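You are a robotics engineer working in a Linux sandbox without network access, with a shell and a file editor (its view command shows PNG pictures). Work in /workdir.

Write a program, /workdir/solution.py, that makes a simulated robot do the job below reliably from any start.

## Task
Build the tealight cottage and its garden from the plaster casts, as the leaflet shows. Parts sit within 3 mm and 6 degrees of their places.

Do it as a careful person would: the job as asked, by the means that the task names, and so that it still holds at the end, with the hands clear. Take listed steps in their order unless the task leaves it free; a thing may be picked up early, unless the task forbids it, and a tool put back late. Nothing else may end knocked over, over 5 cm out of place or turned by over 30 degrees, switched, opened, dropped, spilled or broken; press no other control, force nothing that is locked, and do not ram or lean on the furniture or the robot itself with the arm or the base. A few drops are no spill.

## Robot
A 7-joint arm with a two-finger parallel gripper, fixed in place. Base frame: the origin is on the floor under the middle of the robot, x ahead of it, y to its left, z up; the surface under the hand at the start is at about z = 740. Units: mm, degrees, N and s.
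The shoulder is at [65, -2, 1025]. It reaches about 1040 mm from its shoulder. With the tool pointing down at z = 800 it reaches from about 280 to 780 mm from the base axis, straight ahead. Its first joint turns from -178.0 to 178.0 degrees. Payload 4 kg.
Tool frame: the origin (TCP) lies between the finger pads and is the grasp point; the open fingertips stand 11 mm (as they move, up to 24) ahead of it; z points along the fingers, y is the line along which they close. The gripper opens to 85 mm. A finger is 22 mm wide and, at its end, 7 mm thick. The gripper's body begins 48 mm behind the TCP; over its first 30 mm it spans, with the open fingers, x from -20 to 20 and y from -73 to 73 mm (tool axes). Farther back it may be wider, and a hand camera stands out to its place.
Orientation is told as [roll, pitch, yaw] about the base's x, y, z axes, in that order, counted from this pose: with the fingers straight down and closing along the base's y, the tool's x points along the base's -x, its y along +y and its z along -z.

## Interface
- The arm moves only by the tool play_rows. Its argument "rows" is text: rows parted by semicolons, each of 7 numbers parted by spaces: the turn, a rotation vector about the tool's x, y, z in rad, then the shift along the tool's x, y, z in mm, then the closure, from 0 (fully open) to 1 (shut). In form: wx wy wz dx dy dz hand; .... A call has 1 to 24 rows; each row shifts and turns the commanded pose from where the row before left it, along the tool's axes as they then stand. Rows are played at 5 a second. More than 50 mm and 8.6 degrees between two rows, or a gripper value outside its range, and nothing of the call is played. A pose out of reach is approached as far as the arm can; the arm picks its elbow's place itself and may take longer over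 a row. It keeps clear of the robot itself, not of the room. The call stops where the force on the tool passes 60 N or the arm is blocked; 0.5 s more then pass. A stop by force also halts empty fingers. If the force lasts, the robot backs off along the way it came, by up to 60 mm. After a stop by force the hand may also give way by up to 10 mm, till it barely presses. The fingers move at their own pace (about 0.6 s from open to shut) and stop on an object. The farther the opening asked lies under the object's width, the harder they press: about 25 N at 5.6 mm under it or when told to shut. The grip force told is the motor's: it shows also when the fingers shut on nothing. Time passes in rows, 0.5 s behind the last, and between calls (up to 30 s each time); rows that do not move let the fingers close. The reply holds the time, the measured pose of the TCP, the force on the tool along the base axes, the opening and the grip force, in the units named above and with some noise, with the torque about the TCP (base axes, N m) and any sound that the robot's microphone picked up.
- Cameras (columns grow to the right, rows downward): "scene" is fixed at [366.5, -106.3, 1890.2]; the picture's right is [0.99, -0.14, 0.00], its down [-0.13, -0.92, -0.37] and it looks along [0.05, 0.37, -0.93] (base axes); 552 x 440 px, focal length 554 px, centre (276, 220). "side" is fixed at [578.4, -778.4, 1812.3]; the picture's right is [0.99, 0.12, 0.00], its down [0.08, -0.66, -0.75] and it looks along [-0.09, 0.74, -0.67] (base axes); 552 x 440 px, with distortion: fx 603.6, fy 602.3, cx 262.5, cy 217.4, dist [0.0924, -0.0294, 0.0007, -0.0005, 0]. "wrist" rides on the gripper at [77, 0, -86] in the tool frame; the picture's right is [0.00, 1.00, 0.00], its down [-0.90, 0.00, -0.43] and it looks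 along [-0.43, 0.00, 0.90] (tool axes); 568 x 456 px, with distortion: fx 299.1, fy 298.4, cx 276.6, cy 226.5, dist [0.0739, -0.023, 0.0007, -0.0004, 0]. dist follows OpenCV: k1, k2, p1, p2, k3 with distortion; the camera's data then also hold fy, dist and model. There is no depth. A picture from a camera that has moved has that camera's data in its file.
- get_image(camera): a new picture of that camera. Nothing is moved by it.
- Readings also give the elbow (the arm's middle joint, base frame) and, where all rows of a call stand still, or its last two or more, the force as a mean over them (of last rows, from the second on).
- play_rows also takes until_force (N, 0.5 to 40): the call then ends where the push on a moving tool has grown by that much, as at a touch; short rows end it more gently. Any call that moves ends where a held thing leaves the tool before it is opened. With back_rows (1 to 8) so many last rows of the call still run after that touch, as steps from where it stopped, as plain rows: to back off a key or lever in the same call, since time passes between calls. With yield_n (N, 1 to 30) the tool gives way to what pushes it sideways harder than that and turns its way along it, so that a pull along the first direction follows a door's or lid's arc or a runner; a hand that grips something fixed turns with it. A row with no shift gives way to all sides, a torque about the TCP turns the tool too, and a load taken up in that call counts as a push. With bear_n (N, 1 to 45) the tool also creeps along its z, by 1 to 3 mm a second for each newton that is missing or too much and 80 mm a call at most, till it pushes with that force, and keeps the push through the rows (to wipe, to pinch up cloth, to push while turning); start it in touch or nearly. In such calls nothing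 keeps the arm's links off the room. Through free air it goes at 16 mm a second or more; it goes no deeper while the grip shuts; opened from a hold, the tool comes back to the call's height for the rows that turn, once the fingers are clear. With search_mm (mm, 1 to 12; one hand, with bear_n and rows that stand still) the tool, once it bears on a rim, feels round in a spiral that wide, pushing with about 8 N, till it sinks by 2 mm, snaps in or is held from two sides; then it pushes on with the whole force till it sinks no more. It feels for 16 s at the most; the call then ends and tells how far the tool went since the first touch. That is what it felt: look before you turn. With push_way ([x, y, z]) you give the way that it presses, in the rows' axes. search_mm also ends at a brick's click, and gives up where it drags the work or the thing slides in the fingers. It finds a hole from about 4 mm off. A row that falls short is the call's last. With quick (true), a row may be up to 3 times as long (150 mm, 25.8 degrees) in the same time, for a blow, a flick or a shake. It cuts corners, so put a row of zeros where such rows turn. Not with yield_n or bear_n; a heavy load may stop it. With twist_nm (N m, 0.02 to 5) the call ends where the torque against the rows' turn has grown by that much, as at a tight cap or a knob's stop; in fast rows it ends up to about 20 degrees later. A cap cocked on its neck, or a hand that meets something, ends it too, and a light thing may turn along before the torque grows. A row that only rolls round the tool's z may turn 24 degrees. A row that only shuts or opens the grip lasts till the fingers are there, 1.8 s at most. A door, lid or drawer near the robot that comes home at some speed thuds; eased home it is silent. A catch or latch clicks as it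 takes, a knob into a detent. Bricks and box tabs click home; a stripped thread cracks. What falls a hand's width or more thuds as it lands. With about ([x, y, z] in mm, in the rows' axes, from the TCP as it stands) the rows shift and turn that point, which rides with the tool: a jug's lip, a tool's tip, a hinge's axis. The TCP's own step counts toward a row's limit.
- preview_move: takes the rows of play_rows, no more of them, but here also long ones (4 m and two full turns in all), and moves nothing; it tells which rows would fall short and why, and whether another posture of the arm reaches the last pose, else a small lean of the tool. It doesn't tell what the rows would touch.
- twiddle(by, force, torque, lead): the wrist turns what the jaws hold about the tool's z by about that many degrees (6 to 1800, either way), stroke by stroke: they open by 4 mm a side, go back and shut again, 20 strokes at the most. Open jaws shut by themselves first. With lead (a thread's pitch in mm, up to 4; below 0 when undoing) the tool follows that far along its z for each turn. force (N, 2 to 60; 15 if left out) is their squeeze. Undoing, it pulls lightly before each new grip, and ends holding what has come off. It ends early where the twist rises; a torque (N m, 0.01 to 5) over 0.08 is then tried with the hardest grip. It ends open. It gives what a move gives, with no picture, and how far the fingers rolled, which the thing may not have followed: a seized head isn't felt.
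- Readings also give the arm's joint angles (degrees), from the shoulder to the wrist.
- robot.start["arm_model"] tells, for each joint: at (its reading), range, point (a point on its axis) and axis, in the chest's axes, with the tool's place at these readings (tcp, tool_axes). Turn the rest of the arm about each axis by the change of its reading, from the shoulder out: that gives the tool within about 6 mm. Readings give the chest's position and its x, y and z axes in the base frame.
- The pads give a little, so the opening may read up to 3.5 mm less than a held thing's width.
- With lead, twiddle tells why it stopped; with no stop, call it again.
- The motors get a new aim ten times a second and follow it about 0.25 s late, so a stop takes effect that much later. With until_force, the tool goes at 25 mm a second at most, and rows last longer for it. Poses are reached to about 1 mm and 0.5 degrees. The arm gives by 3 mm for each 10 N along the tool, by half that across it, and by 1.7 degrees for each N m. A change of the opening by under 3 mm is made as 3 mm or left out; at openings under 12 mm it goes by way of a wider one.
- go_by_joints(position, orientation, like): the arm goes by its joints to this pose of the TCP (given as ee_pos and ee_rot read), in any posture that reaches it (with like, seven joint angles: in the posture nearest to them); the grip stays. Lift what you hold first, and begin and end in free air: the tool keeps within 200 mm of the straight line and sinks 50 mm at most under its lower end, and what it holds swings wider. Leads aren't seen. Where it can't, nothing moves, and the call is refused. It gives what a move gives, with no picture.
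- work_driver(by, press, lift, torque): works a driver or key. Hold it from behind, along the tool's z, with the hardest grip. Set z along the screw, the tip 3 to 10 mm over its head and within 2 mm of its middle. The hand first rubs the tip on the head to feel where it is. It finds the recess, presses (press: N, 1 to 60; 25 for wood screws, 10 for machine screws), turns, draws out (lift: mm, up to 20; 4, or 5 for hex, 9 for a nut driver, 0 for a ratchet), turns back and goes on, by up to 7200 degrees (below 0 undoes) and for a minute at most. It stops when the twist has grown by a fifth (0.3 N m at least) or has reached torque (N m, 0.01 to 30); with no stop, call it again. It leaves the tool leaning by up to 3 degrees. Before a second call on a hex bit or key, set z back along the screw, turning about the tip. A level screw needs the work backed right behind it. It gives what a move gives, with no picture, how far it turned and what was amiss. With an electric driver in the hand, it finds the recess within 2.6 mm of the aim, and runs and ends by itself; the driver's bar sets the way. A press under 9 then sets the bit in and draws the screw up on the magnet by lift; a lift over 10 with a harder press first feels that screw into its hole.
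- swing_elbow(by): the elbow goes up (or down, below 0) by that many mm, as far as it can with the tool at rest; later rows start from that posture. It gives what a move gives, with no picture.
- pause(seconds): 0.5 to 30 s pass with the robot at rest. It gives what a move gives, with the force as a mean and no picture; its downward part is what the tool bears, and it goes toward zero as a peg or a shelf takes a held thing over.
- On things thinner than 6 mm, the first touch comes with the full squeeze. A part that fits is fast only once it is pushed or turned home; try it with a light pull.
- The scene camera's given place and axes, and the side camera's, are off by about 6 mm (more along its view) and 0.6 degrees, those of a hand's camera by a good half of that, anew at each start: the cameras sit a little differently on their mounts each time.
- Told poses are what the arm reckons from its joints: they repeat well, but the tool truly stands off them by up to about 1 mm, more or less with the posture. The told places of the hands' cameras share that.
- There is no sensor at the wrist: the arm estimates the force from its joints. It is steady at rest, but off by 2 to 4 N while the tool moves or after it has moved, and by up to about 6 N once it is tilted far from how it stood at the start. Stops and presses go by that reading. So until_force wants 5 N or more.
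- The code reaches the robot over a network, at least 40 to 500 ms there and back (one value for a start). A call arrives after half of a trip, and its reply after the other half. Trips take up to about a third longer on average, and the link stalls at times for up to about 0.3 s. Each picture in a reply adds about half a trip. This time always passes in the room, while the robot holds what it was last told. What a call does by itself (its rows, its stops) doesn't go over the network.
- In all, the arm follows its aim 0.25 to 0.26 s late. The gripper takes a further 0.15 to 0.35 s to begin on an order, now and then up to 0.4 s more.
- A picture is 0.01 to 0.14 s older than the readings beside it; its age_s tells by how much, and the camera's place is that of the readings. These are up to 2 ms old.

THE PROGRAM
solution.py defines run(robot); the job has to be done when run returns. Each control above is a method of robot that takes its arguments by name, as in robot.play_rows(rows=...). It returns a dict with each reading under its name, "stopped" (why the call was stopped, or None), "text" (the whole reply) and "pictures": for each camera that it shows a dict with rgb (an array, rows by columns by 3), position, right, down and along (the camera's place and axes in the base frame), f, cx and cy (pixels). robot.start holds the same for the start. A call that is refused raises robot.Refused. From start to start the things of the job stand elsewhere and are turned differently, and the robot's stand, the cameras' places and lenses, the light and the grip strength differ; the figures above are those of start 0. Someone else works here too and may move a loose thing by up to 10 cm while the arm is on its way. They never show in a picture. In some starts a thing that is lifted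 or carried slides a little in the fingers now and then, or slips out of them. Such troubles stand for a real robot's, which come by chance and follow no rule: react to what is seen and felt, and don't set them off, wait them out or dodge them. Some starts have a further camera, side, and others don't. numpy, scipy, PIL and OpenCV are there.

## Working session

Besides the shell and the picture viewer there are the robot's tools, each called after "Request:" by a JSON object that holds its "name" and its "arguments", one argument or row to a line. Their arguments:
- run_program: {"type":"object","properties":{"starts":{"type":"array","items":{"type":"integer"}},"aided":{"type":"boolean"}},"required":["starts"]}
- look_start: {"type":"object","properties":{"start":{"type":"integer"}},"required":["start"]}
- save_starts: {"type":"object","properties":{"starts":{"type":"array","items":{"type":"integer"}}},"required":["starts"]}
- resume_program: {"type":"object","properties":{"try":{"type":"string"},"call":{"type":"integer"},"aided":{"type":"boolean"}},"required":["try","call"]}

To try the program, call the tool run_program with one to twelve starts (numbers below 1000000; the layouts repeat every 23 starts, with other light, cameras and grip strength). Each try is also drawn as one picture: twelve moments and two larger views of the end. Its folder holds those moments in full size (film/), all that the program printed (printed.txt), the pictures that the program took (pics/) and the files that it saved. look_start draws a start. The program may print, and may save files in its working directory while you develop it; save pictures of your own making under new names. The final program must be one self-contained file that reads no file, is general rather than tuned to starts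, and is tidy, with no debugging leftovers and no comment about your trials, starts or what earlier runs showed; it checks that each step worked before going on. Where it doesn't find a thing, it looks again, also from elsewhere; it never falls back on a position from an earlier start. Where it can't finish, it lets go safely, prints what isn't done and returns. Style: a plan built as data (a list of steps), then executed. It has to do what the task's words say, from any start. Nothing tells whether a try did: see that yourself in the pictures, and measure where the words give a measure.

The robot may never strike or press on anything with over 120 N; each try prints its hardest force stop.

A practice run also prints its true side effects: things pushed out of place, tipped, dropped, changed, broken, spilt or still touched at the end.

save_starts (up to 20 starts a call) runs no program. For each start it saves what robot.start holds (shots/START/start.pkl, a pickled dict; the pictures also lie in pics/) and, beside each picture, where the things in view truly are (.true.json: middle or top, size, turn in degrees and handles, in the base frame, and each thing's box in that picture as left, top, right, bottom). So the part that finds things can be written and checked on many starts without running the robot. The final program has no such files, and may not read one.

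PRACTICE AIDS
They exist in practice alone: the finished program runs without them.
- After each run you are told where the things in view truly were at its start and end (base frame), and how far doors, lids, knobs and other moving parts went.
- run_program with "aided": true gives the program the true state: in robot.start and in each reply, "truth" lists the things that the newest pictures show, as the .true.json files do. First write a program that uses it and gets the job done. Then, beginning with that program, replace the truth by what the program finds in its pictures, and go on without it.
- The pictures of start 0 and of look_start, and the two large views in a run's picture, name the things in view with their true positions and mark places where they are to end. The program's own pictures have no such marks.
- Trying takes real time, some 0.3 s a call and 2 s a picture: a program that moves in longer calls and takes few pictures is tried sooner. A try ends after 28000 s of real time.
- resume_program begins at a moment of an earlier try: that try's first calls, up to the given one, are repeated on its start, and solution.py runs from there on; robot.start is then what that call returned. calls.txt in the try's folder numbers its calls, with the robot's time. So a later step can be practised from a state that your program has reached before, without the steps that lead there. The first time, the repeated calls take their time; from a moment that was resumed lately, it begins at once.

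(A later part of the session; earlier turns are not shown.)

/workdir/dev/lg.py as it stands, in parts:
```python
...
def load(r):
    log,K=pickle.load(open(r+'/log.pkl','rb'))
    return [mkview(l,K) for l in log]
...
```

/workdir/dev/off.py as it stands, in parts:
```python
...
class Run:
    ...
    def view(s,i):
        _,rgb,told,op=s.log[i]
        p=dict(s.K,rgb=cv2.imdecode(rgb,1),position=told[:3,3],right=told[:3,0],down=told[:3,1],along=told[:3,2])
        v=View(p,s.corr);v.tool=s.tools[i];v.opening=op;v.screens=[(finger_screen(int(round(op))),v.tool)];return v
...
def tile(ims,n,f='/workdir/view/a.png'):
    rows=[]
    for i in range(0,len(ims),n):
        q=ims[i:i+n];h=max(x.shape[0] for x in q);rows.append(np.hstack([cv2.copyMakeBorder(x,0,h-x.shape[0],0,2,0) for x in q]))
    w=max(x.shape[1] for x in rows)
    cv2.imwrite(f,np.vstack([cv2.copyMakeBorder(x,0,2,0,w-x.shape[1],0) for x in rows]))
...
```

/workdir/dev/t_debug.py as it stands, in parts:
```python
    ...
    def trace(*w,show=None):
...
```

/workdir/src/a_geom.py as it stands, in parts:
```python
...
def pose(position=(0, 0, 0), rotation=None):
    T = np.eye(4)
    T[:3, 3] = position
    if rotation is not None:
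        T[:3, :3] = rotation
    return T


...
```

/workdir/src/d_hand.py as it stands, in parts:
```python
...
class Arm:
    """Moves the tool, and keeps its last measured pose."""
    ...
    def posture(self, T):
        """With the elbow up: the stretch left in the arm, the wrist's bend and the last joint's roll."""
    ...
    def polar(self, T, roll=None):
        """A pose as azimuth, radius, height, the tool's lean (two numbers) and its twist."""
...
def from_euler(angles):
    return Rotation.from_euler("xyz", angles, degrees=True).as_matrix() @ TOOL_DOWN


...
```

Request:
{"name": "run_program", "arguments": {
  "starts": [1,4,6,7]
}}

```text
start 1: the program ran to its end; ended at 240 s after 118 calls; force stops 0; side effects: none; picture: runs/016_start1/film.png
truly, at the start (base frame, mm): garden base middle [417.0, 394.0, 748.0], turned -124.0 degrees; battery tealight middle [297.0, 272.0, 757.0], turned 37.0 degrees; corner post middle [24.0, 613.0, 776.0], turned 125.0 degrees; corner post middle [361.0, 574.0, 776.0], turned -137.0 degrees; corner post middle [279.0, 322.0, 776.0], turned 62.0 degrees; corner post middle [122.0, 636.0, 776.0], turned 146.0 degrees; picket fence middle [180.0, 392.0, 764.0], turned -45.0 degrees; picket fence middle [209.0, 421.0, 764.0], turned -45.0 degrees; side wall middle [237.0, 449.0, 776.0], turned -45.0 degrees; side wall middle [265.0, 477.0, 776.0], turned -45.0 degrees; door wall middle [293.0, 506.0, 776.0], turned -45.0 degrees; window wall middle [322.0, 534.0, 776.0], turned -45.0 degrees; cottage gable middle [116.0, 529.0, 770.0], turned 85.0 degrees; roof slab middle [458.0, 134.0, 754.0], turned 137.0 degrees; chimney pot middle [629.0, 159.0, 752.0], turned 159.0 degrees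; potted fir middle [672.0, 33.0, 769.0], turned 102.0 degrees
truly, at the end (base frame, mm): garden base middle [417.0, 394.0, 748.0], turned -124.0 degrees; battery tealight middle [435.0, 381.0, 767.0], turned 78.0 degrees; corner post middle [24.0, 613.0, 776.0], turned 125.0 degrees; corner post middle [361.0, 574.0, 776.0], turned -137.0 degrees; corner post middle [578.0, 42.0, 776.0], turned 0.0 degrees; corner post middle [122.0, 636.0, 776.0], turned 146.0 degrees; picket fence middle [180.0, 392.0, 764.0], turned -45.0 degrees; picket fence middle [209.0, 421.0, 764.0], turned -45.0 degrees; side wall middle [237.0, 449.0, 776.0], turned -45.0 degrees; side wall middle [265.0, 477.0, 776.0], turned -45.0 degrees; door wall middle [293.0, 506.0, 776.0], turned -45.0 degrees; window wall middle [322.0, 534.0, 776.0], turned -45.0 degrees; cottage gable middle [116.0, 529.0, 770.0], turned 85.0 degrees; roof slab middle [458.0, 134.0, 754.0], turned 137.0 degrees; chimney pot middle [629.0, 159.0, 752.0], turned 159.0 degrees; potted fir middle [672.0, 33.0, 769.0], turned 102.0 degrees
front left post: the arm stopped: fell short.
Stopping: the arm stopped: fell short.
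Not done: front left post, front right post, back right post, back lef.
built 1 presses 1

start 4: the program ran to its end; ended at 162 s after 84 calls; force stops 0; side effects: none; picture: runs/016_start4/film.png
truly, at the start (base frame, mm): garden base middle [465.0, 303.0, 748.0], turned -52.0 degrees; battery tealight middle [806.0, 150.0, 757.0], turned -179.0 degrees; corner post middle [244.0, 695.0, 776.0], turned -8.0 degrees; corner post middle [187.0, 514.0, 776.0], turned -107.0 degrees; corner post middle [368.0, 215.0, 776.0], turned -104.0 degrees; corner post middle [479.0, 517.0, 776.0], turned 118.0 degrees; picket fence middle [231.0, 370.0, 764.0], turned -47.0 degrees; picket fence middle [260.0, 397.0, 764.0], turned -47.0 degrees; side wall middle [290.0, 425.0, 776.0], turned -47.0 degrees; side wall middle [319.0, 452.0, 776.0], turned -47.0 degrees; door wall middle [348.0, 479.0, 776.0], turned -47.0 degrees; window wall middle [378.0, 506.0, 776.0], turned -47.0 degrees; cottage gable middle [258.0, 596.0, 770.0], turned 143.0 degrees; roof slab middle [499.0, 56.0, 754.0], turned 144.0 degrees; chimney pot middle [665.0, -63.0, 752.0], turned 149.0 degrees; potted fir middle [661.0, 251.0, 769.0], turned -31.0 degrees
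truly, at the end (base frame, mm): garden base middle [465.0, 303.0, 748.0], turned -52.0 degrees; battery tealight middle [484.0, 317.0, 767.0], turned 114.0 degrees; corner post middle [244.0, 695.0, 776.0], turned -8.0 degrees; corner post middle [187.0, 514.0, 776.0], turned -107.0 degrees; corner post middle [368.0, 215.0, 776.0], turned -104.0 degrees; corner post middle [479.0, 517.0, 776.0], turned 118.0 degrees; picket fence middle [231.0, 370.0, 764.0], turned -47.0 degrees; picket fence middle [260.0, 397.0, 764.0], turned -47.0 degrees; side wall middle [290.0, 425.0, 776.0], turned -47.0 degrees; side wall middle [319.0, 452.0, 776.0], turned -47.0 degrees; door wall middle [348.0, 479.0, 776.0], turned -47.0 degrees; window wall middle [378.0, 506.0, 776.0], turned -47.0 degrees; cottage gable middle [258.0, 596.0, 770.0], turned 143.0 degrees; roof slab middle [499.0, 56.0, 754.0], turned 144.0 degrees; chimney pot middle [665.0, -63.0, 752.0], turned 149.0 degrees; potted fir middle [661.0, 251.0, 769.0], turned -31.0 degrees
front left post: the arm stopped: fell short.
Stopping: the arm stopped: fell short.
CRASH py", line 656, in move
    raise Trouble(f"the arm stopped: {stopped}")
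<run_path>.Trouble: the arm stopped: fell short

built 1 presses 1

start 6: the program ran to its end; ended at 124 s after 52 calls; force stops 0; side effects: none; picture: runs/016_start6/film.png
truly, at the start (base frame, mm): garden base middle [467.0, 315.0, 748.0], turned -101.0 degrees; battery tealight middle [614.0, 14.0, 757.0], turned -51.0 degrees; corner post middle [168.0, 589.0, 776.0], turned 151.0 degrees; corner post middle [178.0, 498.0, 776.0], turned -56.0 degrees; corner post middle [211.0, 563.0, 776.0], turned 97.0 degrees; corner post middle [591.0, 435.0, 776.0], turned 83.0 degrees; picket fence middle [244.0, 381.0, 764.0], turned -45.0 degrees; picket fence middle [272.0, 409.0, 764.0], turned -45.0 degrees; side wall middle [301.0, 438.0, 776.0], turned -45.0 degrees; side wall middle [329.0, 466.0, 776.0], turned -45.0 degrees; door wall middle [357.0, 495.0, 776.0], turned -45.0 degrees; window wall middle [385.0, 523.0, 776.0], turned -45.0 degrees; cottage gable middle [152.0, 703.0, 770.0], turned 60.0 degrees; roof slab middle [565.0, 118.0, 754.0], turned -28.0 degrees; chimney pot middle [812.0, 58.0, 752.0], turned 146.0 degrees; potted fir middle [704.0, -48.0, 769.0], turned 43.0 degrees
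truly, at the end (base frame, mm): garden base middle [467.0, 315.0, 748.0], turned -101.0 degrees; battery tealight middle [614.0, 14.0, 757.0], turned -51.0 degrees; corner post middle [168.0, 589.0, 776.0], turned 151.0 degrees; corner post middle [178.0, 498.0, 776.0], turned -56.0 degrees; corner post middle [211.0, 563.0, 776.0], turned 97.0 degrees; corner post middle [591.0, 435.0, 776.0], turned 83.0 degrees; picket fence middle [244.0, 381.0, 764.0], turned -45.0 degrees; picket fence middle [272.0, 409.0, 764.0], turned -45.0 degrees; side wall middle [301.0, 438.0, 776.0], turned -45.0 degrees; side wall middle [329.0, 466.0, 776.0], turned -45.0 degrees; door wall middle [357.0, 495.0, 776.0], turned -45.0 degrees; window wall middle [385.0, 523.0, 776.0], turned -45.0 degrees; cottage gable middle [152.0, 703.0, 770.0], turned 60.0 degrees; roof slab middle [565.0, 118.0, 754.0], turned -28.0 degrees; chimney pot middle [812.0, 58.0, 752.0], turned 146.0 degrees; potted fir middle [704.0, -48.0, 769.0], turned 43.0 degrees
tealight: the arm stopped: fell short.
Stopping: the arm stopped: fell short.
CRASH py", line 656, in move
    raise Trouble(f"the arm stopped: {stopped}")
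<run_path>.Trouble: the arm stopped: fell short

built 0 presses 0

start 7: the program ran to its end; ended at 122 s after 55 calls; force stops 0; side effects: none; picture: runs/016_start7/film.png
truly, at the start (base frame, mm): garden base middle [440.0, 357.0, 748.0], turned 40.0 degrees; battery tealight middle [676.0, 194.0, 757.0], turned -48.0 degrees; corner post middle [298.0, 268.0, 776.0], turned -146.0 degrees; corner post middle [198.0, 693.0, 776.0], turned -54.0 degrees; corner post middle [428.0, 522.0, 776.0], turned 162.0 degrees; corner post middle [401.0, 581.0, 776.0], turned 128.0 degrees; picket fence middle [157.0, 416.0, 764.0], turned -68.0 degrees; picket fence middle [194.0, 431.0, 764.0], turned -68.0 degrees; side wall middle [231.0, 447.0, 776.0], turned -68.0 degrees; side wall middle [268.0, 462.0, 776.0], turned -68.0 degrees; door wall middle [305.0, 477.0, 776.0], turned -68.0 degrees; window wall middle [342.0, 492.0, 776.0], turned -68.0 degrees; cottage gable middle [21.0, 544.0, 770.0], turned 14.0 degrees; roof slab middle [692.0, 6.0, 754.0], turned -37.0 degrees; chimney pot middle [593.0, 329.0, 752.0], turned 19.0 degrees; potted fir middle [545.0, 235.0, 769.0], turned -71.0 degrees
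truly, at the end (base frame, mm): garden base middle [440.0, 357.0, 748.0], turned 40.0 degrees; battery tealight middle [676.0, 194.0, 757.0], turned -48.0 degrees; corner post middle [298.0, 268.0, 776.0], turned -146.0 degrees; corner post middle [198.0, 693.0, 776.0], turned -54.0 degrees; corner post middle [428.0, 522.0, 776.0], turned 162.0 degrees; corner post middle [401.0, 581.0, 776.0], turned 128.0 degrees; picket fence middle [157.0, 416.0, 764.0], turned -68.0 degrees; picket fence middle [194.0, 431.0, 764.0], turned -68.0 degrees; side wall middle [231.0, 447.0, 776.0], turned -68.0 degrees; side wall middle [268.0, 462.0, 776.0], turned -68.0 degrees; door wall middle [305.0, 477.0, 776.0], turned -68.0 degrees; window wall middle [342.0, 492.0, 776.0], turned -68.0 degrees; cottage gable middle [21.0, 544.0, 770.0], turned 14.0 degrees; roof slab middle [692.0, 6.0, 754.0], turned -37.0 degrees; chimney pot middle [593.0, 329.0, 752.0], turned 19.0 degrees; potted fir middle [545.0, 235.0, 769.0], turned -71.0 degrees
tealight: the arm stopped: fell short.
Stopping: the arm stopped: fell short.
CRASH py", line 656, in move
    raise Trouble(f"the arm stopped: {stopped}")
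<run_path>.Trouble: the arm stopped: fell short

built 0 presses 0
```

```bash
cd /workdir; cat > /tmp/a.py <<'E'
exec(open('/workdir/dev/off.py').read())
arm=Arm(type('R',(),dict(start=pickle.load(open('/workdir/shots/0/start.pkl','rb')))))
for d in sorted(glob.glob('runs/016*')):
    C=pickle.load(open(d+'/calls.pkl','rb'));S=pickle.load(open(d+'/saves.pkl','rb'));n=S['T0']['calls']
    print(d)
    for name,k,r in C[n-6:n]:
        if name!='play_rows': continue
        T=pose(r['ee_pos'],from_euler(r['ee_rot']))
        print(len(k['rows'].split(';')),r['ee_pos'],r['ee_rot'],r['joint angles'],r['elbow'],np.array(arm.posture(T)).round(),r['ft_force'])
    print([l for l in C[n-1][2]['text'].split('\n') if l.split(':')[0] not in('clock','ee_pos','ee_rot','ft_force','ft_torque','opening','finger_force','joint angles','elbow','chest position','chest axes')])
E
python3 /tmp/a.py
```

```text
runs/016_start1
1 [279.4, 321.9, 806.8] [-0.9, 1.1, -27.9] [80.3, 36.0, 36.4, 115.8, 145.9, -40.3, -49.6] [109.1, 245.9, 1363.1] [330.  34.  99.] [-1.1, 1.6, 0.6]
9 [279.6, 322.5, 836.8] [-0.9, 1.1, -27.9] [82.8, 32.7, 39.6, 114.3, 149.5, -44.8, -52.7] [95.9, 228.0, 1377.1] [321.  39.  98.] [-0.9, -0.6, 1.0]
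20 [322.3, 359.1, 896.9] [-0.8, -0.3, -82.1] [89.7, 37.4, 57.2, 100.3, 144.9, -63.1, -102.8] [70.2, 259.9, 1356.0] [251.  54.  45.] [-1.4, 0.2, 1.9]
20 [398.7, 416.0, 896.8] [0.8, 0.2, -172.6] [87.6, 72.8, 100.7, 81.4, 106.6, -102.4, -175.3] [90.1, 403.1, 1143.1] [167.  62. -44.] [-0.3, 0.2, 1.8]
20 [400.8, 416.5, 896.0] [0.2, 0.3, -174.9] [84.1, 83.7, 117.1, 81.4, 92.9, -117.3, -175.3] [118.1, 414.9, 1065.2] [168.  62. -46.] [0.6, 0.8, 1.1]
['out of reach, approached as far as the arm can: row 1 (row 1: joint 6, 7 at its end (1 is at the shoulder); short by 3.0 mm and 2.0 degrees)', "joints allow a turn about the tool's z of: [0.0, -350.0]"]
runs/016_start4
8 [478.2, 323.3, 819.2] [0.1, 8.8, 127.9] [22.8, 49.6, -35.8, 85.6, -138.6, -60.3, 55.5] [356.0, 117.0, 1299.9] [ 195.   51. -102.] [-1.1, -1.3, -1.8]
1 [478.2, 323.3, 819.0] [0.2, 8.7, 127.9] [22.8, 49.6, -35.8, 85.6, -138.6, -60.3, 55.5] [356.0, 117.0, 1299.9] [ 194.   51. -102.] [-1.1, -1.4, -1.8]
1 [478.2, 323.3, 819.0] [0.2, 8.7, 127.9] [22.8, 49.6, -35.8, 85.6, -138.6, -60.3, 55.5] [356.0, 117.0, 1299.9] [ 194.   51. -102.] [-1.1, -1.4, -1.8]
18 [487.4, 413.6, 858.3] [4.5, 0.4, -147.7] [23.5, 60.0, -55.5, 66.2, -128.9, -78.4, 136.9] [394.8, 137.0, 1240.0] [121.  65. -16.] [-1.2, -0.4, 0.7]
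18 [485.5, 463.9, 858.5] [1.8, -1.4, -102.5] [25.7, 80.3, -96.7, 55.9, -92.7, -102.5, 175.3] [438.0, 168.1, 1102.0] [88. 70. 28.] [-1.2, 0.9, 0.8]
['out of reach, approached as far as the arm can: row 7 (row 7: joint 7 at its end (1 is at the shoulder); short by 4.0 mm and 4.0 degrees)', "joints allow a turn about the tool's z of: [350.0, 0.0]"]
runs/016_start6
20 [318.1, 344.9, 898.8] [-23.6, 39.0, -127.9] [-17.8, 41.7, -65.1, 134.5, 160.9, 4.2, -130.6] [320.0, -93.0, 1343.1] [442.  38. 123.] [-3.7, -0.8, 0.6]
1 [318.1, 344.9, 898.9] [-23.6, 39.0, -127.9] [-17.7, 41.7, -65.1, 134.5, 160.9, 4.2, -130.6] [320.0, -93.0, 1343.1] [442.  38. 123.] [-3.6, -0.8, 0.7]
1 [318.1, 344.9, 898.9] [-23.6, 39.0, -127.9] [-17.7, 41.7, -65.1, 134.5, 160.9, 4.2, -130.6] [320.0, -93.0, 1343.1] [442.  38. 123.] [-3.7, -0.8, 0.7]
23 [531.7, 186.8, 868.3] [-17.3, 1.3, 148.6] [51.6, 40.5, 57.2, 106.5, 118.0, -54.7, -175.3] [238.9, 212.1, 1341.0] [281.  33. -30.] [-2.5, 0.0, 0.1]
23 [550.9, 159.0, 864.8] [-14.1, -0.6, 138.3] [56.7, 74.9, 101.7, 102.5, 93.3, -99.8, -175.4] [294.9, 333.8, 1128.0] [260.  36. -44.] [-2.3, -0.4, 1.1]
['out of reach, approached as far as the arm can: row 3 (row 3: joint 7 at its end (1 is at the shoulder); short by 6.0 mm and 2.0 degrees)', "joints allow a turn about the tool's z of: [0.0, -350.0]"]
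runs/016_start7
1 [263.8, 347.5, 898.3] [-23.5, 39.3, -120.8] [-15.9, 41.3, -67.3, 138.7, 171.9, 5.3, -139.5] [320.9, -84.0, 1344.9] [465.  39. 128.] [-0.3, 2.2, 0.0]
1 [263.8, 347.5, 898.3] [-23.5, 39.3, -120.8] [-15.9, 41.3, -67.3, 138.7, 171.9, 5.3, -139.5] [320.9, -84.0, 1344.9] [465.  39. 128.] [-0.2, 2.2, 0.0]
15 [571.5, 278.2, 860.6] [4.2, 11.6, -95.8] [33.2, 40.9, 15.1, 85.1, 155.5, -48.2, -103.3] [295.0, 147.0, 1342.1] [188.  46.  66.] [1.1, 1.4, -1.2]
14 [678.0, 192.7, 806.2] [0.0, 0.2, -90.3] [28.7, 60.5, 29.5, 55.9, 152.5, -69.4, -93.1] [386.0, 170.9, 1229.1] [82. 66. 73.] [0.5, -0.2, -0.7]
15 [677.3, 193.4, 807.2] [-0.3, -0.1, 170.2] [42.2, 77.6, 84.9, 56.9, 102.9, -92.7, -175.5] [372.9, 269.0, 1109.1] [ 82.  66. -27.] [1.0, -0.1, -0.8]
['out of reach, approached as far as the arm can: row 15 (row 15: joint 7 at its end (1 is at the shoulder); short by 0.0 mm and 5.0 degrees)', "joints allow a turn about the tool's z of: [0.0, -360.0]"]
```

```bash
cd /workdir; cat > /tmp/a.py <<'E'
exec(open('/workdir/dev/off.py').read())
np.set_printoptions(precision=0)
arm=Arm(type('R',(),dict(start=pickle.load(open('/workdir/shots/0/start.pkl','rb')))))
for d in ['runs/016_start6','runs/016_start4']:
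    C=pickle.load(open(d+'/calls.pkl','rb'));S=pickle.load(open(d+'/saves.pkl','rb'));n=S['T0']['calls']
    print(d);last=None
    for name,k,r in C[:n]:
        if name!='play_rows': continue
        T=pose(r['ee_pos'],from_euler(r['ee_rot']));J=np.array(r['joint angles'])
        if last is None or abs(J-last).max()>6: print(arm.polar(T,J[6]),J,np.array(arm.posture(T)))
        last=J
        if J[5]<0: break
E
python3 /tmp/a.py | sed 's/\. / /g; s/  */ /g'
```

```text
runs/016_start6
[ 70 458 1050 0 -0 110.] [ 68 21 -2 80 1 79 110.] [169 79 110.]
[ 82 394 1050 -0 -15 44.] [ 80 2 -2 106 0 57 44.] [285 57 44.]
[ 90 350 1050 -0 -25 0.] [ 83 -10 -5 121 -2 44 3.] [360 45 -0.]
[ 60 349 1050 0 -26 -0.] [ 67 -11 6 122 2 44 -2.] [363 44 0.]
[ 30 350 1050 -0 -25 -0.] [ 54 -12 19 121 8 45 -9.] [360 45 -1.]
[ -0 350 1049 0 -25 0.] [ 40 -14 32 122 14 46 -15.] [361 44 1.]
[ -10 640 1050 -0 -25 0.] [ 14 32 43 75 -30 57 20.] [143 53 -0.]
[ 10 639 1050 -0 -26 0.] [ 32 30 37 76 -26 55 18.] [146 52 -0.]
[ 30 639 1050 -0 -25 -0.] [ 48 30 32 75 -22 55 15.] [144 52 -0.]
[ 50 639 1051 0 -25 0.] [ 65 29 26 74 -18 54 13.] [143 53 0.]
[ 70 640 1050 -0 -25 0.] [ 82 29 21 74 -14 54 10.] [143 53 0.]
[ 90 640 1051 -0 -25 -0.] [96 28 10 73 -6 53 4.] [142 53 -1.]
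[ 61 572 948 0 -11 -75.] [ 81 35 34 83 -24 58 -57.] [175 55 -75.]
[ 38 517 867 0 0 -135.] [ 67 46 52 88 -39 65 -104.] [ 196 55 -135.]
[ 38 515 870 -0 0 -45.] [ 56 40 29 88 -22 59 -27.] [196 56 -45.]
[ 38 514 871 0 0 45.] [41 37 5 87 -4 56 48.] [198 55 45.]
[ 38 514 870 -0 0 135.] [ 27 39 -18 87 14 56 124.] [198 55 135.]
[ 38 515 870 0 -14 57.] [ 39 30 2 104 -3 32 60.] [273 32 57.]
[ 38 514 870 0 -25 0.] [ 46 27 11 115 -23 14 22.] [330 13 2.]
[ 61 536 938 0 -0 -0.] [ 70 36 17 77 -10 68 8.] [155 68 -0.]
[ 68 430 899 -25 -37 -7.] [ 74 25 -25 135 96 48 -121.] [ 442 37 -123.]
[ 53 431 899 25 -37 7.] [ -18 42 -65 134 161 4 -131.] [442 38 123.]
[ 22 507 868 9 -15 -53.] [ 52 40 57 106 118 -55 -175.] [281 33 -30.]
runs/016_start4
[ 93 465 1050 -0 -0 87.] [92 22 -1 79 0 80 87.] [163 79 87.]
[ 90 351 1050 0 -25 0.] [ 86 -10 -3 121 -1 44 2.] [360 45 0.]
[ 60 349 1050 0 -26 -0.] [ 73 -11 11 121 4 44 -4.] [362 44 0.]
[ 30 349 1049 -0 -26 0.] [ 59 -12 23 122 10 45 -11.] [362 44 0.]
[ -0 350 1050 -0 -25 -0.] [ 43 -14 34 122 17 46 -18.] [361 44 -1.]
[ -10 640 1050 0 -26 0.] [ 14 32 43 75 -30 57 21.] [145 52 0.]
[ 10 640 1050 -0 -25 -0.] [ 32 31 38 74 -26 56 18.] [143 53 -0.]
[ 30 641 1050 -0 -26 -0.] [ 49 30 32 74 -22 55 15.] [143 53 -0.]
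[ 50 639 1050 0 -25 0.] [ 65 29 26 75 -19 54 13.] [145 52 0.]
[ 70 639 1049 -0 -26 0.] [ 83 29 23 75 -15 53 11.] [146 52 -0.]
[ 90 639 1050 -0 -26 -0.] [96 28 11 75 -7 52 5.] [146 52 -0.]
[ 110 639 1051 0 -26 -0.] [ 97 30 -22 73 16 54 -10.] [144 52 0.]
[ 70 567 950 0 -12 -74.] [ 73 31 6 83 -4 54 -71.] [181 54 -74.]
[ 37 508 868 0 -0 -135.] [ 54 39 29 90 -21 57 -117.] [ 205 54 -135.]
[ 37 508 869 0 0 -45.] [ 40 37 5 88 -4 55 -42.] [203 55 -45.]
[ 37 507 870 0 0 45.] [ 26 38 -18 88 13 56 35.] [205 55 46.]
[ 36 508 870 -0 0 135.] [ 13 44 -41 88 31 61 110.] [204 55 135.]
[ 36 508 870 -0 -14 57.] [ 24 31 -19 105 19 32 40.] [280 31 56.]
[ 36 508 870 0 -25 0.] [ 34 27 -2 116 3 12 -2.] [338 12 2.]
[ 61 518 938 -0 0 -0.] [55 34 -9 80 6 66 -5.] [170 66 -0.]
[ 53 413 899 25 -37 8.] [-21 42 -68 137 -31 -5 62.] [455 38 124.]
```

```bash
cd /workdir; cat > dev/tr.sh <<'E'
#!/bin/bash
cat /workdir/runs/$1*/trace.txt | sed 's/stopped in row/row/; s/: the force on the tool changed by as much as was asked; the commanded pose now lies on the row.s line, as far along as the tool got//; s/  */ /g; s/\[ /[/g; s/ \]/]/g'
E
dev/tr.sh 015_start2 | sed -n '/^STEP left wall/,/^TROUBLE/p' | grep -v "^base" | head -70
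```

```text
STEP left wall @243
[81/90] pin side wall [0.98] [-0.1 -0.4 -0. 0. -0. -0.2]
[82/91] pin side wall [0.97] [-0. -0. -0. 0. -0. 0.]
[83/92] pin side wall [0.97] [-0. 0. -0. 0. -0. 0.]
grasp True 0.0 6.85 lean 0 0
[84/93] between 0.85 [-0.23 -0.03 0. 0. -0. 0.17] [-0.24 -0.21 -0.83 -0.21 0.24 -0.05]
opening 7.1 [0.7 0.1 0.6]
[85/94] hold 0.98 [-0.04 0.15 -0.01 0.02 -0.01 0.06] 0.99 [0.2 0.14 -0.45 0.04 -0.05 0.14] px 0.5
[86/95] hold 0.91 [-0.01 0.2 -0. -0. -0.02 0.08] 0.96 [0.27 0.17 -0.71 -0.04 -0.29 0.21] px 0.7
[87/95] guide front left post 0.96 [0.17 0.01 0.]
[88/95] guide back left post 0.92 [0.01 0.14 0.]
miss [0.25 0.8 15.15] [-0.03 -0.29 -0.11] stray 0.86
[89/96] hold 0.9 [-0. 0.2 -0. -0.01 -0.02 0.09] 0.98 [1.26 0.14 -2.91 -0.06 -0.69 0.23] px 0.9
[90/96] guide front left post 0.72 [0.11 -0. 0.]
[91/96] guide back left post 0.84 [0.12 0.15 0.]
miss [-0.17 0.31 0.04] [0.26 0.13 -0.23] stray 0.35
[92/97] hold 0.88 [0.01 0.22 -0.01 -0.02 0. 0.09] 0.96 [1.86 0.13 -2.44 -0.02 1.2 0.23] px 1.8
[93/97] guide front left post 0.88 [0.16 0. 0.]
[94/97] guide back left post 0.87 [0.12 0.23 0.]
miss [-0.3 -0.58 -0.05] [0.35 -0.57 -0.18] stray 0.62
[95/98] hold 0.84 [0.02 0.2 -0. 0.02 0. 0.09] 0.96 [1.97 0.14 -2.82 -0.02 0.95 0.24] px 1.8
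[96/98] guide front left post 0.93 [0.05 -0.01 0.]
[97/98] guide back left post 0.8 [0.11 0.25 0.]
miss [0.3 2.58 3.31] [-0.02 0.65 -0.12] stray 2.51
[98/99] hold 0.91 [-0.01 -0. 0. -0.03 -0.01 0.02] 0.91 [-0.22 -0.01 0.21 -0.04 -0.2 0.06] px 0.2
[99/99] guide front left post 0.99 [0.15 0. 0.]
[100/99] guide back left post 0.86 [0.2 0.26 0.]
miss [-0.35 0.13 0.17] [0.34 0.28 -0.08] stray 0.35
[101/100] hold 0.9 [-0. -0. 0. -0.02 -0.01 0.04] 0.92 [-0.29 -0.01 -0.06 -0.03 -0.64 0.08] px 0.6
[102/100] guide front left post 0.94 [0.1 -0.01 0.]
[103/100] guide back left post 0.93 [0.17 0.27 0.]
miss [0.24 0.26 0.28] [-0.02 0.49 -0.08] stray 0.35
pressed row 4 [-0.4 -0.8 2.5] [0.59 0.82 57.78] depth 56
[104/101] hold 0.93 [0.01 0. 0.01 -0.03 0.01 0.04] 0.94 [-0.24 -0.01 0.47 -0.02 0. 0.09] px 0.2
[105/101] guide front left post 0.97 [0.11 -0.01 0.]
[106/101] guide back left post 0.85 [0.17 0.28 0.]
miss [0.34 0.5 2.13] [-0.04 0.55 -0.07] stray 0.57
[107/102] hold 0.92 [0.01 -0. 0.01 -0.05 0. 0.03] 0.92 [-0.25 -0.01 0.51 -0.04 0.03 0.07] px 0.1
[108/102] guide front left post 0.99 [0.15 -0.01 0.]
[109/102] guide back left post 0.81 [0.02 0.24 0.]
miss [-0.39 -0.51 -0.08] [0.28 -0.29 0.04] stray 0.60
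[110/103] hold 0.92 [-0.02 -0. -0.01 -0.04 -0.02 0.03] 0.92 [-0.29 -0.01 0.2 -0.05 -0.37 0.06] px 0.4
[111/103] guide front left post 0.81 [0.14 0. 0.]
[112/103] guide back left post 0.87 [0.15 0.27 0.]
miss [-0.25 0.29 0.36] [0.18 0.36 -0.07] stray 0.36
pressed row 4 [1.4 -0.6 2.8] [0.12 0.86 57.67] depth 56
[113/104] hold 0.93 [0. -0.01 0.01 -0.05 -0. 0.02] 0.93 [-0.41 -0.01 0.67 -0.05 -0.1 0.06] px 0.3
[114/104] guide front left post 0.66 [0.14 -0. 0.]
[115/104] guide back left post 0.84 [0.2 0.31 0.]
miss [-0.12 0.54 2.27] [0.18 0.37 -0.11] stray 0.51
[116/105] hold 0.93 [0.01 -0. 0.01 -0.02 0. 0.03] 0.94 [-0.1 -0.02 0.36 -0.01 0.13 0.07] px 0.1
[117/105] guide front left post 0.97 [0.11 -0.01 0.]
[118/105] guide back left post 0.88 [0.15 0.23 0.]
miss [0.24 0.14 0.02] [-0.07 -0.04 -0.09] stray 0.28
pressed row 4 [0.3 -2.4 1.4] [0.65 0.63 57.53] depth 56
[119/106] hold 0.93 [0.02 0. 0.01 -0.03 0. 0.03] 0.93 [-0.08 -0.01 0.33 -0.02 0.15 0.08] px 0.2
[120/106] guide front left post 0.89 [0.11 -0.01 0.]
[121/106] guide back left post 0.87 [0.16 0.21 0.]
miss [0.41 0.17 2.01] [-0.12 0. -0.11] stray 0.43
[122/107] hold 0.91 [0.01 0. 0.01 -0.04 0. 0.03] 0.91 [-0.24 -0.01 0.5 -0.03 0.03 0.07] px 0.1
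[123/107] guide front left post 0.99 [0.14 -0.01 0.]
[124/107] guide back left post 0.88 [0.07 0.24 0.]
miss [-0.35 -0.58 -0.13] [0.26 -0.31 -0.02] stray 0.64
[125/108] hold 0.92 [-0.02 -0. -0.01 -0.04 -0.02 0.03] 0.93 [-0.35 -0.01 0.25 -0.05 -0.42 0.06] px 0.4
[126/108] guide front left post 0.67 [0.14 -0. 0.]
[127/108] guide back left post 0.88 [0.12 0.27 0.]
miss [-0.13 0.27 0.19] [0.17 0.34 -0.05] stray 0.28
pressed row 4 [1.6 -1.4 2.2] [0.44 0.68 57.69] depth 56
[128/109] hold 0.91 [0.01 -0. 0.01 -0.04 -0. 0.02] 0.91 [-0.38 -0.01 0.63 -0.04 -0.08 0.06] px 0.3
[129/109] guide front left post 0.95 [0.1 -0.01 0.]
```

```bash
cd /workdir; for r in 014_start0 015_start1 015_start2 015_start3 015_start4 016_start1 016_start4; do echo $r; dev/tr.sh $r | awk '/^STEP/{s=$0} / hold /{if($NF>1.5){if(s)print s; s=""; print}} /^(TROUBLE|SOUND|STOP)/{print}' | head -30; done
```

```text
014_start0
TROUBLE the tealight is not where it was T0 @46
STEP tealight @42
[4/39] hold 0.69 [-0.01 -0.16 0.01 -0.01 0.01 -0.] 0.62 [-0.25 -0.07 -0.41 0.02 3.56 -0.] px 2.3
TROUBLE no grasp suits it T1 @192
STEP left wall @301
[68/109] hold 0.83 [-0. -0.15 -0. -0.06 -0. -0.04] 0.98 [-1.1 -0.1 0.53 -0.1 -0.64 -0.07] px 1.7
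STEP right wall @329
[94/121] hold 0.86 [0.05 -0.11 0.01 -0.06 0.01 -0.05] 0.9 [1.19 -0.14 -1.3 -0.07 1.77 -0.09] px 1.6
[97/122] hold 0.88 [0.11 -0.12 0.02 -0.11 -0. -0.05] 0.91 [1.09 -0.14 -1.24 -0.07 1.81 -0.12] px 1.6
015_start1
TROUBLE the arm stopped: fell short T0 @64
015_start2
STEP front left post @83
[17/37] hold 0.79 [0.22 0.03 0.06 0.03 -0.06 0.01] 0.77 [0.56 0.04 0.21 0.01 1.29 0.12] px 1.7
[20/40] hold 0.77 [0.23 0.04 0.06 0.02 -0.08 0.01] 0.76 [0.58 0.05 0.18 -0.02 1.15 0.12] px 1.6
STEP left wall @243
[92/97] hold 0.88 [0.01 0.22 -0.01 -0.02 0. 0.09] 0.96 [1.86 0.13 -2.44 -0.02 1.2 0.23] px 1.8
[95/98] hold 0.84 [0.02 0.2 -0. 0.02 0. 0.09] 0.96 [1.97 0.14 -2.82 -0.02 0.95 0.24] px 1.8
TROUBLE it does not go in T0 @328
STEP door wall @423
[208/160] hold 0.82 [0.05 0.23 -0.01 -0.16 0.01 0.31] 0.98 [0.46 -0.01 -0.28 -0.1 -0.23 0.74] px 1.6
TROUBLE no grasp suits it T1 @486
TROUBLE no grasp suits it T2 @531
015_start3
STEP front left post @66
[8/27] hold 0.53 [0.02 0. 0.01 -0.2 -0. 0.] 0.7 [-0.35 -0.01 2.01 -0.21 0.48 0.02] px 1.9
STEP back left post @157
[44/63] hold 0.75 [0.3 -0.1 0.06 0.09 -0.07 -0.01] 0.8 [0.72 -0.05 0.34 0.03 1.13 -0.07] px 1.8
STEP right wall @236
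[79/84] hold 0.69 [0.01 0.06 0. -0.02 -0. 0.04] 0.75 [0.34 0.04 1.23 -0.02 1.04 0.09] px 1.9
[82/85] hold 0.65 [-0. -0. -0. -0. 0. 0.01] 0.73 [0.44 0.01 1. -0.02 0.64 0.03] px 1.9
[85/86] hold 0.73 [-0.01 0.02 -0. -0.01 -0. 0.01] 0.81 [0.93 0. 0.75 -0.02 -2.12 0.05] px 3.1
[88/87] hold 0.82 [0.03 -0.01 0. -0.04 0.01 0.01] 0.8 [0.63 -0.01 1.18 -0.06 2.54 0.04] px 2.2
[100/91] hold 0.86 [-0.01 -0.02 -0. 0. 0.01 -0.] 0.89 [0.32 -0.02 1.48 -0.03 2.35 0.02] px 1.9
[112/95] hold 0.84 [-0.01 -0.01 -0. -0.02 0.02 0.] 0.88 [-0.01 -0.03 1.85 -0.05 2.1 0.02] px 1.6
[115/96] hold 0.85 [-0.01 -0.02 -0. 0. 0.02 -0.] 0.89 [0.2 -0.02 1.62 -0.04 2.3 0.01] px 1.8
[124/99] hold 0.84 [0.01 -0.01 0. -0. 0.02 0.] 0.89 [0.48 -0.01 1.31 -0.03 2.46 0.02] px 2.0
[130/101] hold 0.85 [0.02 -0.01 0. 0.01 0.02 -0.01] 0.87 [0.15 -0.02 1.7 -0.02 2.21 -0.01] px 1.8
[151/108] hold 0.82 [-0. 0. 0. -0.04 0.01 0.01] 0.83 [0.52 -0.01 1.3 -0.06 2.53 0.05] px 2.1
[154/109] hold 0.85 [0.01 -0.01 0. -0.02 0.01 -0.] 0.86 [0.69 -0.01 1.1 -0.04 2.67 0.02] px 2.2
TROUBLE it does not go in T0 @310
[161/129] hold 0.7 [0.04 0.05 0.01 -0. -0.01 0.04] 0.83 [-0.93 0.04 0.2 -0.01 0.15 0.07] px 1.7
STEP door wall @386
[183/139] hold 0.62 [0.01 0.01 0. 0.01 0. -0.13] 0.89 [1.29 0.02 2.68 0.01 -0.73 0.03] px 5.8
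[186/140] hold 0.83 [-0.03 -0. 0. 0.01 -0.01 -0.01] 0.89 [-0.07 -0.08 2.07 -0.03 1.49 0.1] px 1.7
[192/142] hold 0.72 [0. 0. 0. -0.05 -0.01 0.1] 0.87 [0.63 -0.03 0.73 -0.05 -0.47 0.13] px 2.2
[201/145] hold 0.4 [-0. -0.09 -0. -0.02 -0. -0.11] 0.45 [-0.77 -0. 1.16 -0. -3.12 -0.23] px 2.3
TROUBLE the part is not in the hand as expected T1 @413
[202/146] hold 0.33 [-0.01 -0.18 -0. -0.03 -0. -0.1] 0.43 [-1.04 -0.12 1.31 -0.02 -3.69 -0.13] px 2.8
TROUBLE no grasp suits it T2 @508
TROUBLE no grasp suits it T3 @541
TROUBLE no grasp suits it T4 @576
TROUBLE no grasp suits it T5 @614
015_start4
TROUBLE the arm stopped: fell short T0 @84
016_start1
TROUBLE the arm stopped: fell short T0 @91
016_start4
TROUBLE the arm stopped: fell short T0 @76
```

```bash
cd /workdir; dev/tr.sh 015_start3 | sed -n '/^STEP right wall/,/^TROUBLE/p' | grep -E "hold|pressed|between" | head -12;  dev/tr.sh 015_start3 | sed -n '/^STEP door wall/,/^TROUBLE/p' | grep -E "hold|pressed|between"; python3 dev/sh.py 015_start3 3 420 75 76 79 182 183 201
```

```text
[74/81] between 0.88 [0.36 0.07 0.01 -0. 0.01 0.07] [-0.36 0.1 0.89 -0.01 -0.05 -0.23]
[75/82] hold 0.95 [0.04 -0.12 0.01 0.01 0.01 -0.05] 0.95 [-0.08 -0.1 0.2 0. -0.05 -0.11] px 0.3
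[76/83] hold 0.74 [0.04 0. 0. 0.03 -0. 0.] 0.8 [0.48 0.01 0.47 0. 0.84 0.03] px 1.4
[79/84] hold 0.69 [0.01 0.06 0. -0.02 -0. 0.04] 0.75 [0.34 0.04 1.23 -0.02 1.04 0.09] px 1.9
[82/85] hold 0.65 [-0. -0. -0. -0. 0. 0.01] 0.73 [0.44 0.01 1. -0.02 0.64 0.03] px 1.9
[85/86] hold 0.73 [-0.01 0.02 -0. -0.01 -0. 0.01] 0.81 [0.93 0. 0.75 -0.02 -2.12 0.05] px 3.1
[88/87] hold 0.82 [0.03 -0.01 0. -0.04 0.01 0.01] 0.8 [0.63 -0.01 1.18 -0.06 2.54 0.04] px 2.2
[91/88] hold 0.84 [0.01 -0.01 -0. -0.05 0.02 0.] 0.83 [0.03 -0.01 0.07 -0.05 0.28 0.] px 0.2
pressed row 19 [-1.6 0.2 -1.] [0.01 0.34 4.06] depth 56
[94/89] hold 0.84 [0.02 -0.02 0. -0.03 0.02 0.01] 0.88 [-1.08 -0.03 2.79 -0.06 0.7 0.01] px 0.6
[97/90] hold 0.84 [-0.03 -0.02 -0.01 0.01 0.02 -0.01] 0.9 [-1.16 -0.04 2.83 -0.05 0.94 -0.02] px 0.5
[100/91] hold 0.86 [-0.01 -0.02 -0. 0. 0.01 -0.] 0.89 [0.32 -0.02 1.48 -0.03 2.35 0.02] px 1.9
[181/137] between 0.81 [0.04 0.23 0.01 -0.01 0. 0.06] [-0.16 0.29 -0.26 0. -0.02 0.11]
[182/138] hold 0.88 [-0.02 -0.01 -0.02 -0.01 0.03 -0.07] 0.85 [1.23 0.02 -1.88 -0.01 1.2 -0.06] px 1.3
[183/139] hold 0.62 [0.01 0.01 0. 0.01 0. -0.13] 0.89 [1.29 0.02 2.68 0.01 -0.73 0.03] px 5.8
[186/140] hold 0.83 [-0.03 -0. 0. 0.01 -0.01 -0.01] 0.89 [-0.07 -0.08 2.07 -0.03 1.49 0.1] px 1.7
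[189/141] hold 0.8 [0. -0.01 0.01 -0.08 -0.02 -0.02] 0.88 [-0.82 -0.13 3.15 -0.09 0.53 0.01] px 1.3
[192/142] hold 0.72 [0. 0. 0. -0.05 -0.01 0.1] 0.87 [0.63 -0.03 0.73 -0.05 -0.47 0.13] px 2.2
[195/143] hold 0.84 [0. -0.02 0. -0.02 -0.01 -0.] 0.86 [-0.91 -0.07 1.36 -0.08 -1.18 -0.04] px 1.0
[198/144] hold 0.84 [0.01 -0.02 0. -0.01 -0.01 -0.01] 0.88 [-0.85 -0.06 1.27 -0.07 -1.09 -0.06] px 1.0
pressed row 11 [0.1 -1.1 -1.3] [4.17 0.36 35.68] depth 56
[201/145] hold 0.4 [-0. -0.09 -0. -0.02 -0. -0.11] 0.45 [-0.77 -0. 1.16 -0. -3.12 -0.23] px 2.3
```

View /workdir/view/a.png

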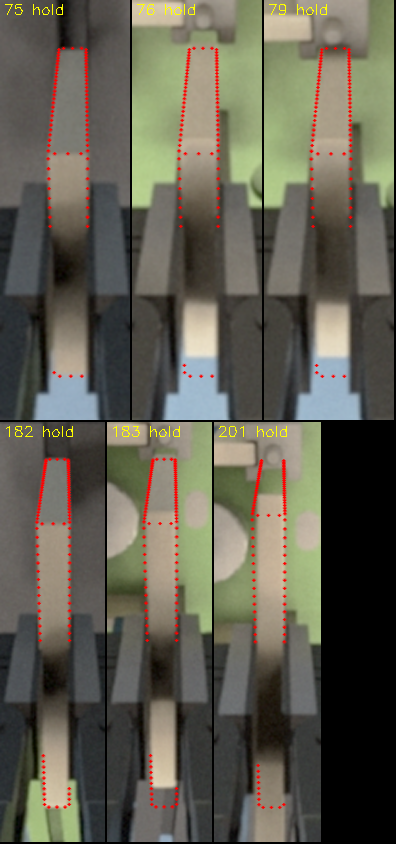

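```bash
cd /workdir; cat > /tmp/a.py <<'E'
exec(open('/workdir/dev/off.py').read())
R=Run('015_start3');ims=[]
for i in [82,83,84,85,86,87,88,89,138,139,140,141,142,143,144]:
    v=R.view(i);im=np.clip((v.rgb[:,:,::-1]/255.)**0.7*255,0,255).astype('uint8')[140:420,250:304]
    im=cv2.resize(im,None,fx=1.7,fy=3,interpolation=cv2.INTER_CUBIC);cv2.putText(im,str(i),(2,12),0,.45,(0,255,255));ims.append(im)
tile(ims,15)
E
python3 /tmp/a.py
```

```text
(no output)
```

View /workdir/view/a.png

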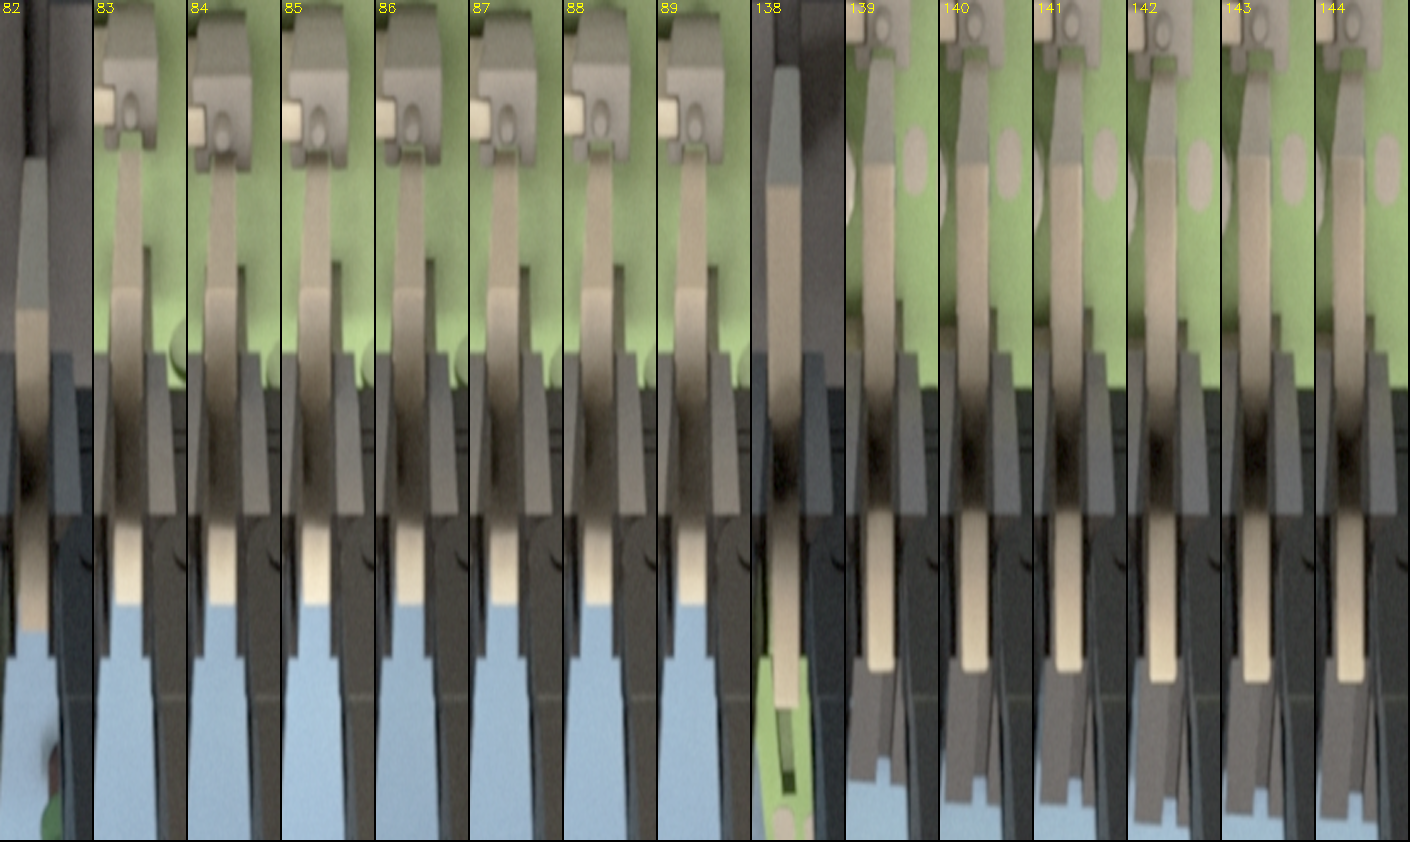

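```bash
cd /workdir; dev/tr.sh 015_start3 | sed -n '/^STEP front left post/,/^STEP front right/p' | grep -vE "^base"; dev/tr.sh 015_start2 | grep -E "^(stock|grasp)" | tail -9 | cut -c1-420;  dev/tr.sh 015_start3 | grep -E "^(stock)" | tail -1 | cut -c1-420; python3 dev/sh.py 015_start3 4 420 7 8 9
```

```text
STEP front left post @66
[6/25] pin post [0.87 0.78 0.68 0.79] [1.3 -0.5 -0. -0. 0. -13.8]
grasp True 0.0 17.8 lean 0 0
[7/26] between 0.74 [-0.07 -0.02 -0.02 -0.02 0.01 -0.15] [0.04 -0.08 0.26 -0.11 0.13 0.16]
opening 18.0 [-0.7 1.1 -0.3]
[8/27] hold 0.53 [0.02 0. 0.01 -0.2 -0. 0.] 0.7 [-0.35 -0.01 2.01 -0.21 0.48 0.02] px 1.9
[9/28] hold 0.69 [-0.01 0.05 -0.01 -0.07 0.02 -0.01] 0.73 [-0.21 0.06 0.4 -0.08 0.32 -0.03] px 0.3
miss [0.01 0.05 13.66] [-0.02 0.05 -0.48] stray 0.11
[10/29] hold 0.7 [-0.01 0.07 -0. -0.15 0. -0.01] 0.77 [-0.36 0.05 1.16 -0.19 1.61 0.02] px 1.2
miss [-0.27 -0.72 -0.07] [-0.11 0.04 0.03] stray 0.77
[11/30] hold 0.61 [0.01 0.08 0. -0.05 0.01 -0.01] 0.73 [-0.42 0.08 1.26 -0.09 1.63 -0.01] px 1.2
miss [0.11 0.41 -0.73] [-0.01 -0.46 0.02] stray 0.43
[12/31] hold 0.68 [-0.04 0.08 -0.01 -0.14 0.01 0.] 0.76 [-0.28 0.06 1.09 -0.17 1.55 0.04] px 1.3
miss [-0. 0.15 0.74] [-1.13 0.03 0.05] stray 0.18
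pressed None [0.3 1.2 0.7] [-0.38 -0.11 -0.16] depth 8.8
[13/32] verify front left post 0.83 [0.45 0.5 -0. 0.4 0.09 -0.48]
STEP front right post @93
grasp True 0.0 6.85 lean 0 0
grasp True 0.0 6.85 lean 0 0
stock 5 [('door wall', 553.0, 143.0, 0), ('side wall', 473.0, 152.0, 0), ('fence', 434.0, 156.0, 0), ('fence', 394.0, 160.0, 0), ('slab', 399.0, -373.0, 0), ('slab', 577.0, -327.0, 0), ('gable', 483.0, 309.0, 0), ('fir', 699.0, -127.0, 0), ('chimney pot', 505.0, -483.0, 0), ('fir', 729.0, -293.0, 0), ('gable', 633.0, 361.0, 0), ('chimney pot', 607.0, -169.0, 0), ('side wall', 657.0, 7.0, 0), ('ridge', 613.0, -511.0, 
grasp True 0.0 6.85 lean 0 0
grasp True 0.0 6.85 lean 0 0
grasp True 0.0 6.85 lean 0 0
grasp True 0.0 18 lean 0 0
grasp True 0.0 18 lean 0 0
stock 4 [('fence', 434.0, 156.0, 0), ('fence', 394.0, 161.0, 0), ('slab', 398.0, -374.0, 0), ('slab', 574.0, -328.0, 0), ('chimney pot', 608.0, -170.0, 0), ('fir', 728.0, -294.0, 0), ('chimney pot', 504.0, -482.0, 0), ('ridge', 612.0, -512.0, 0), ('fir', 698.0, -128.0, 0)]
stock 2 [('fence', 213.0, 481.0, 0), ('fence', 183.0, 455.0, 0), ('fir', 811.0, 365.0, 0), ('slab', 549.0, 159.0, 0), ('chimney pot', 437.0, 279.0, 0), ('slab', 641.0, 271.0, 0), ('chimney pot', 445.0, 235.0, 0), ('fir', 375.0, 381.0, 0), ('gable', 325.0, 743.0, 0), ('ridge', 695.0, 103.0, 0)]
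```

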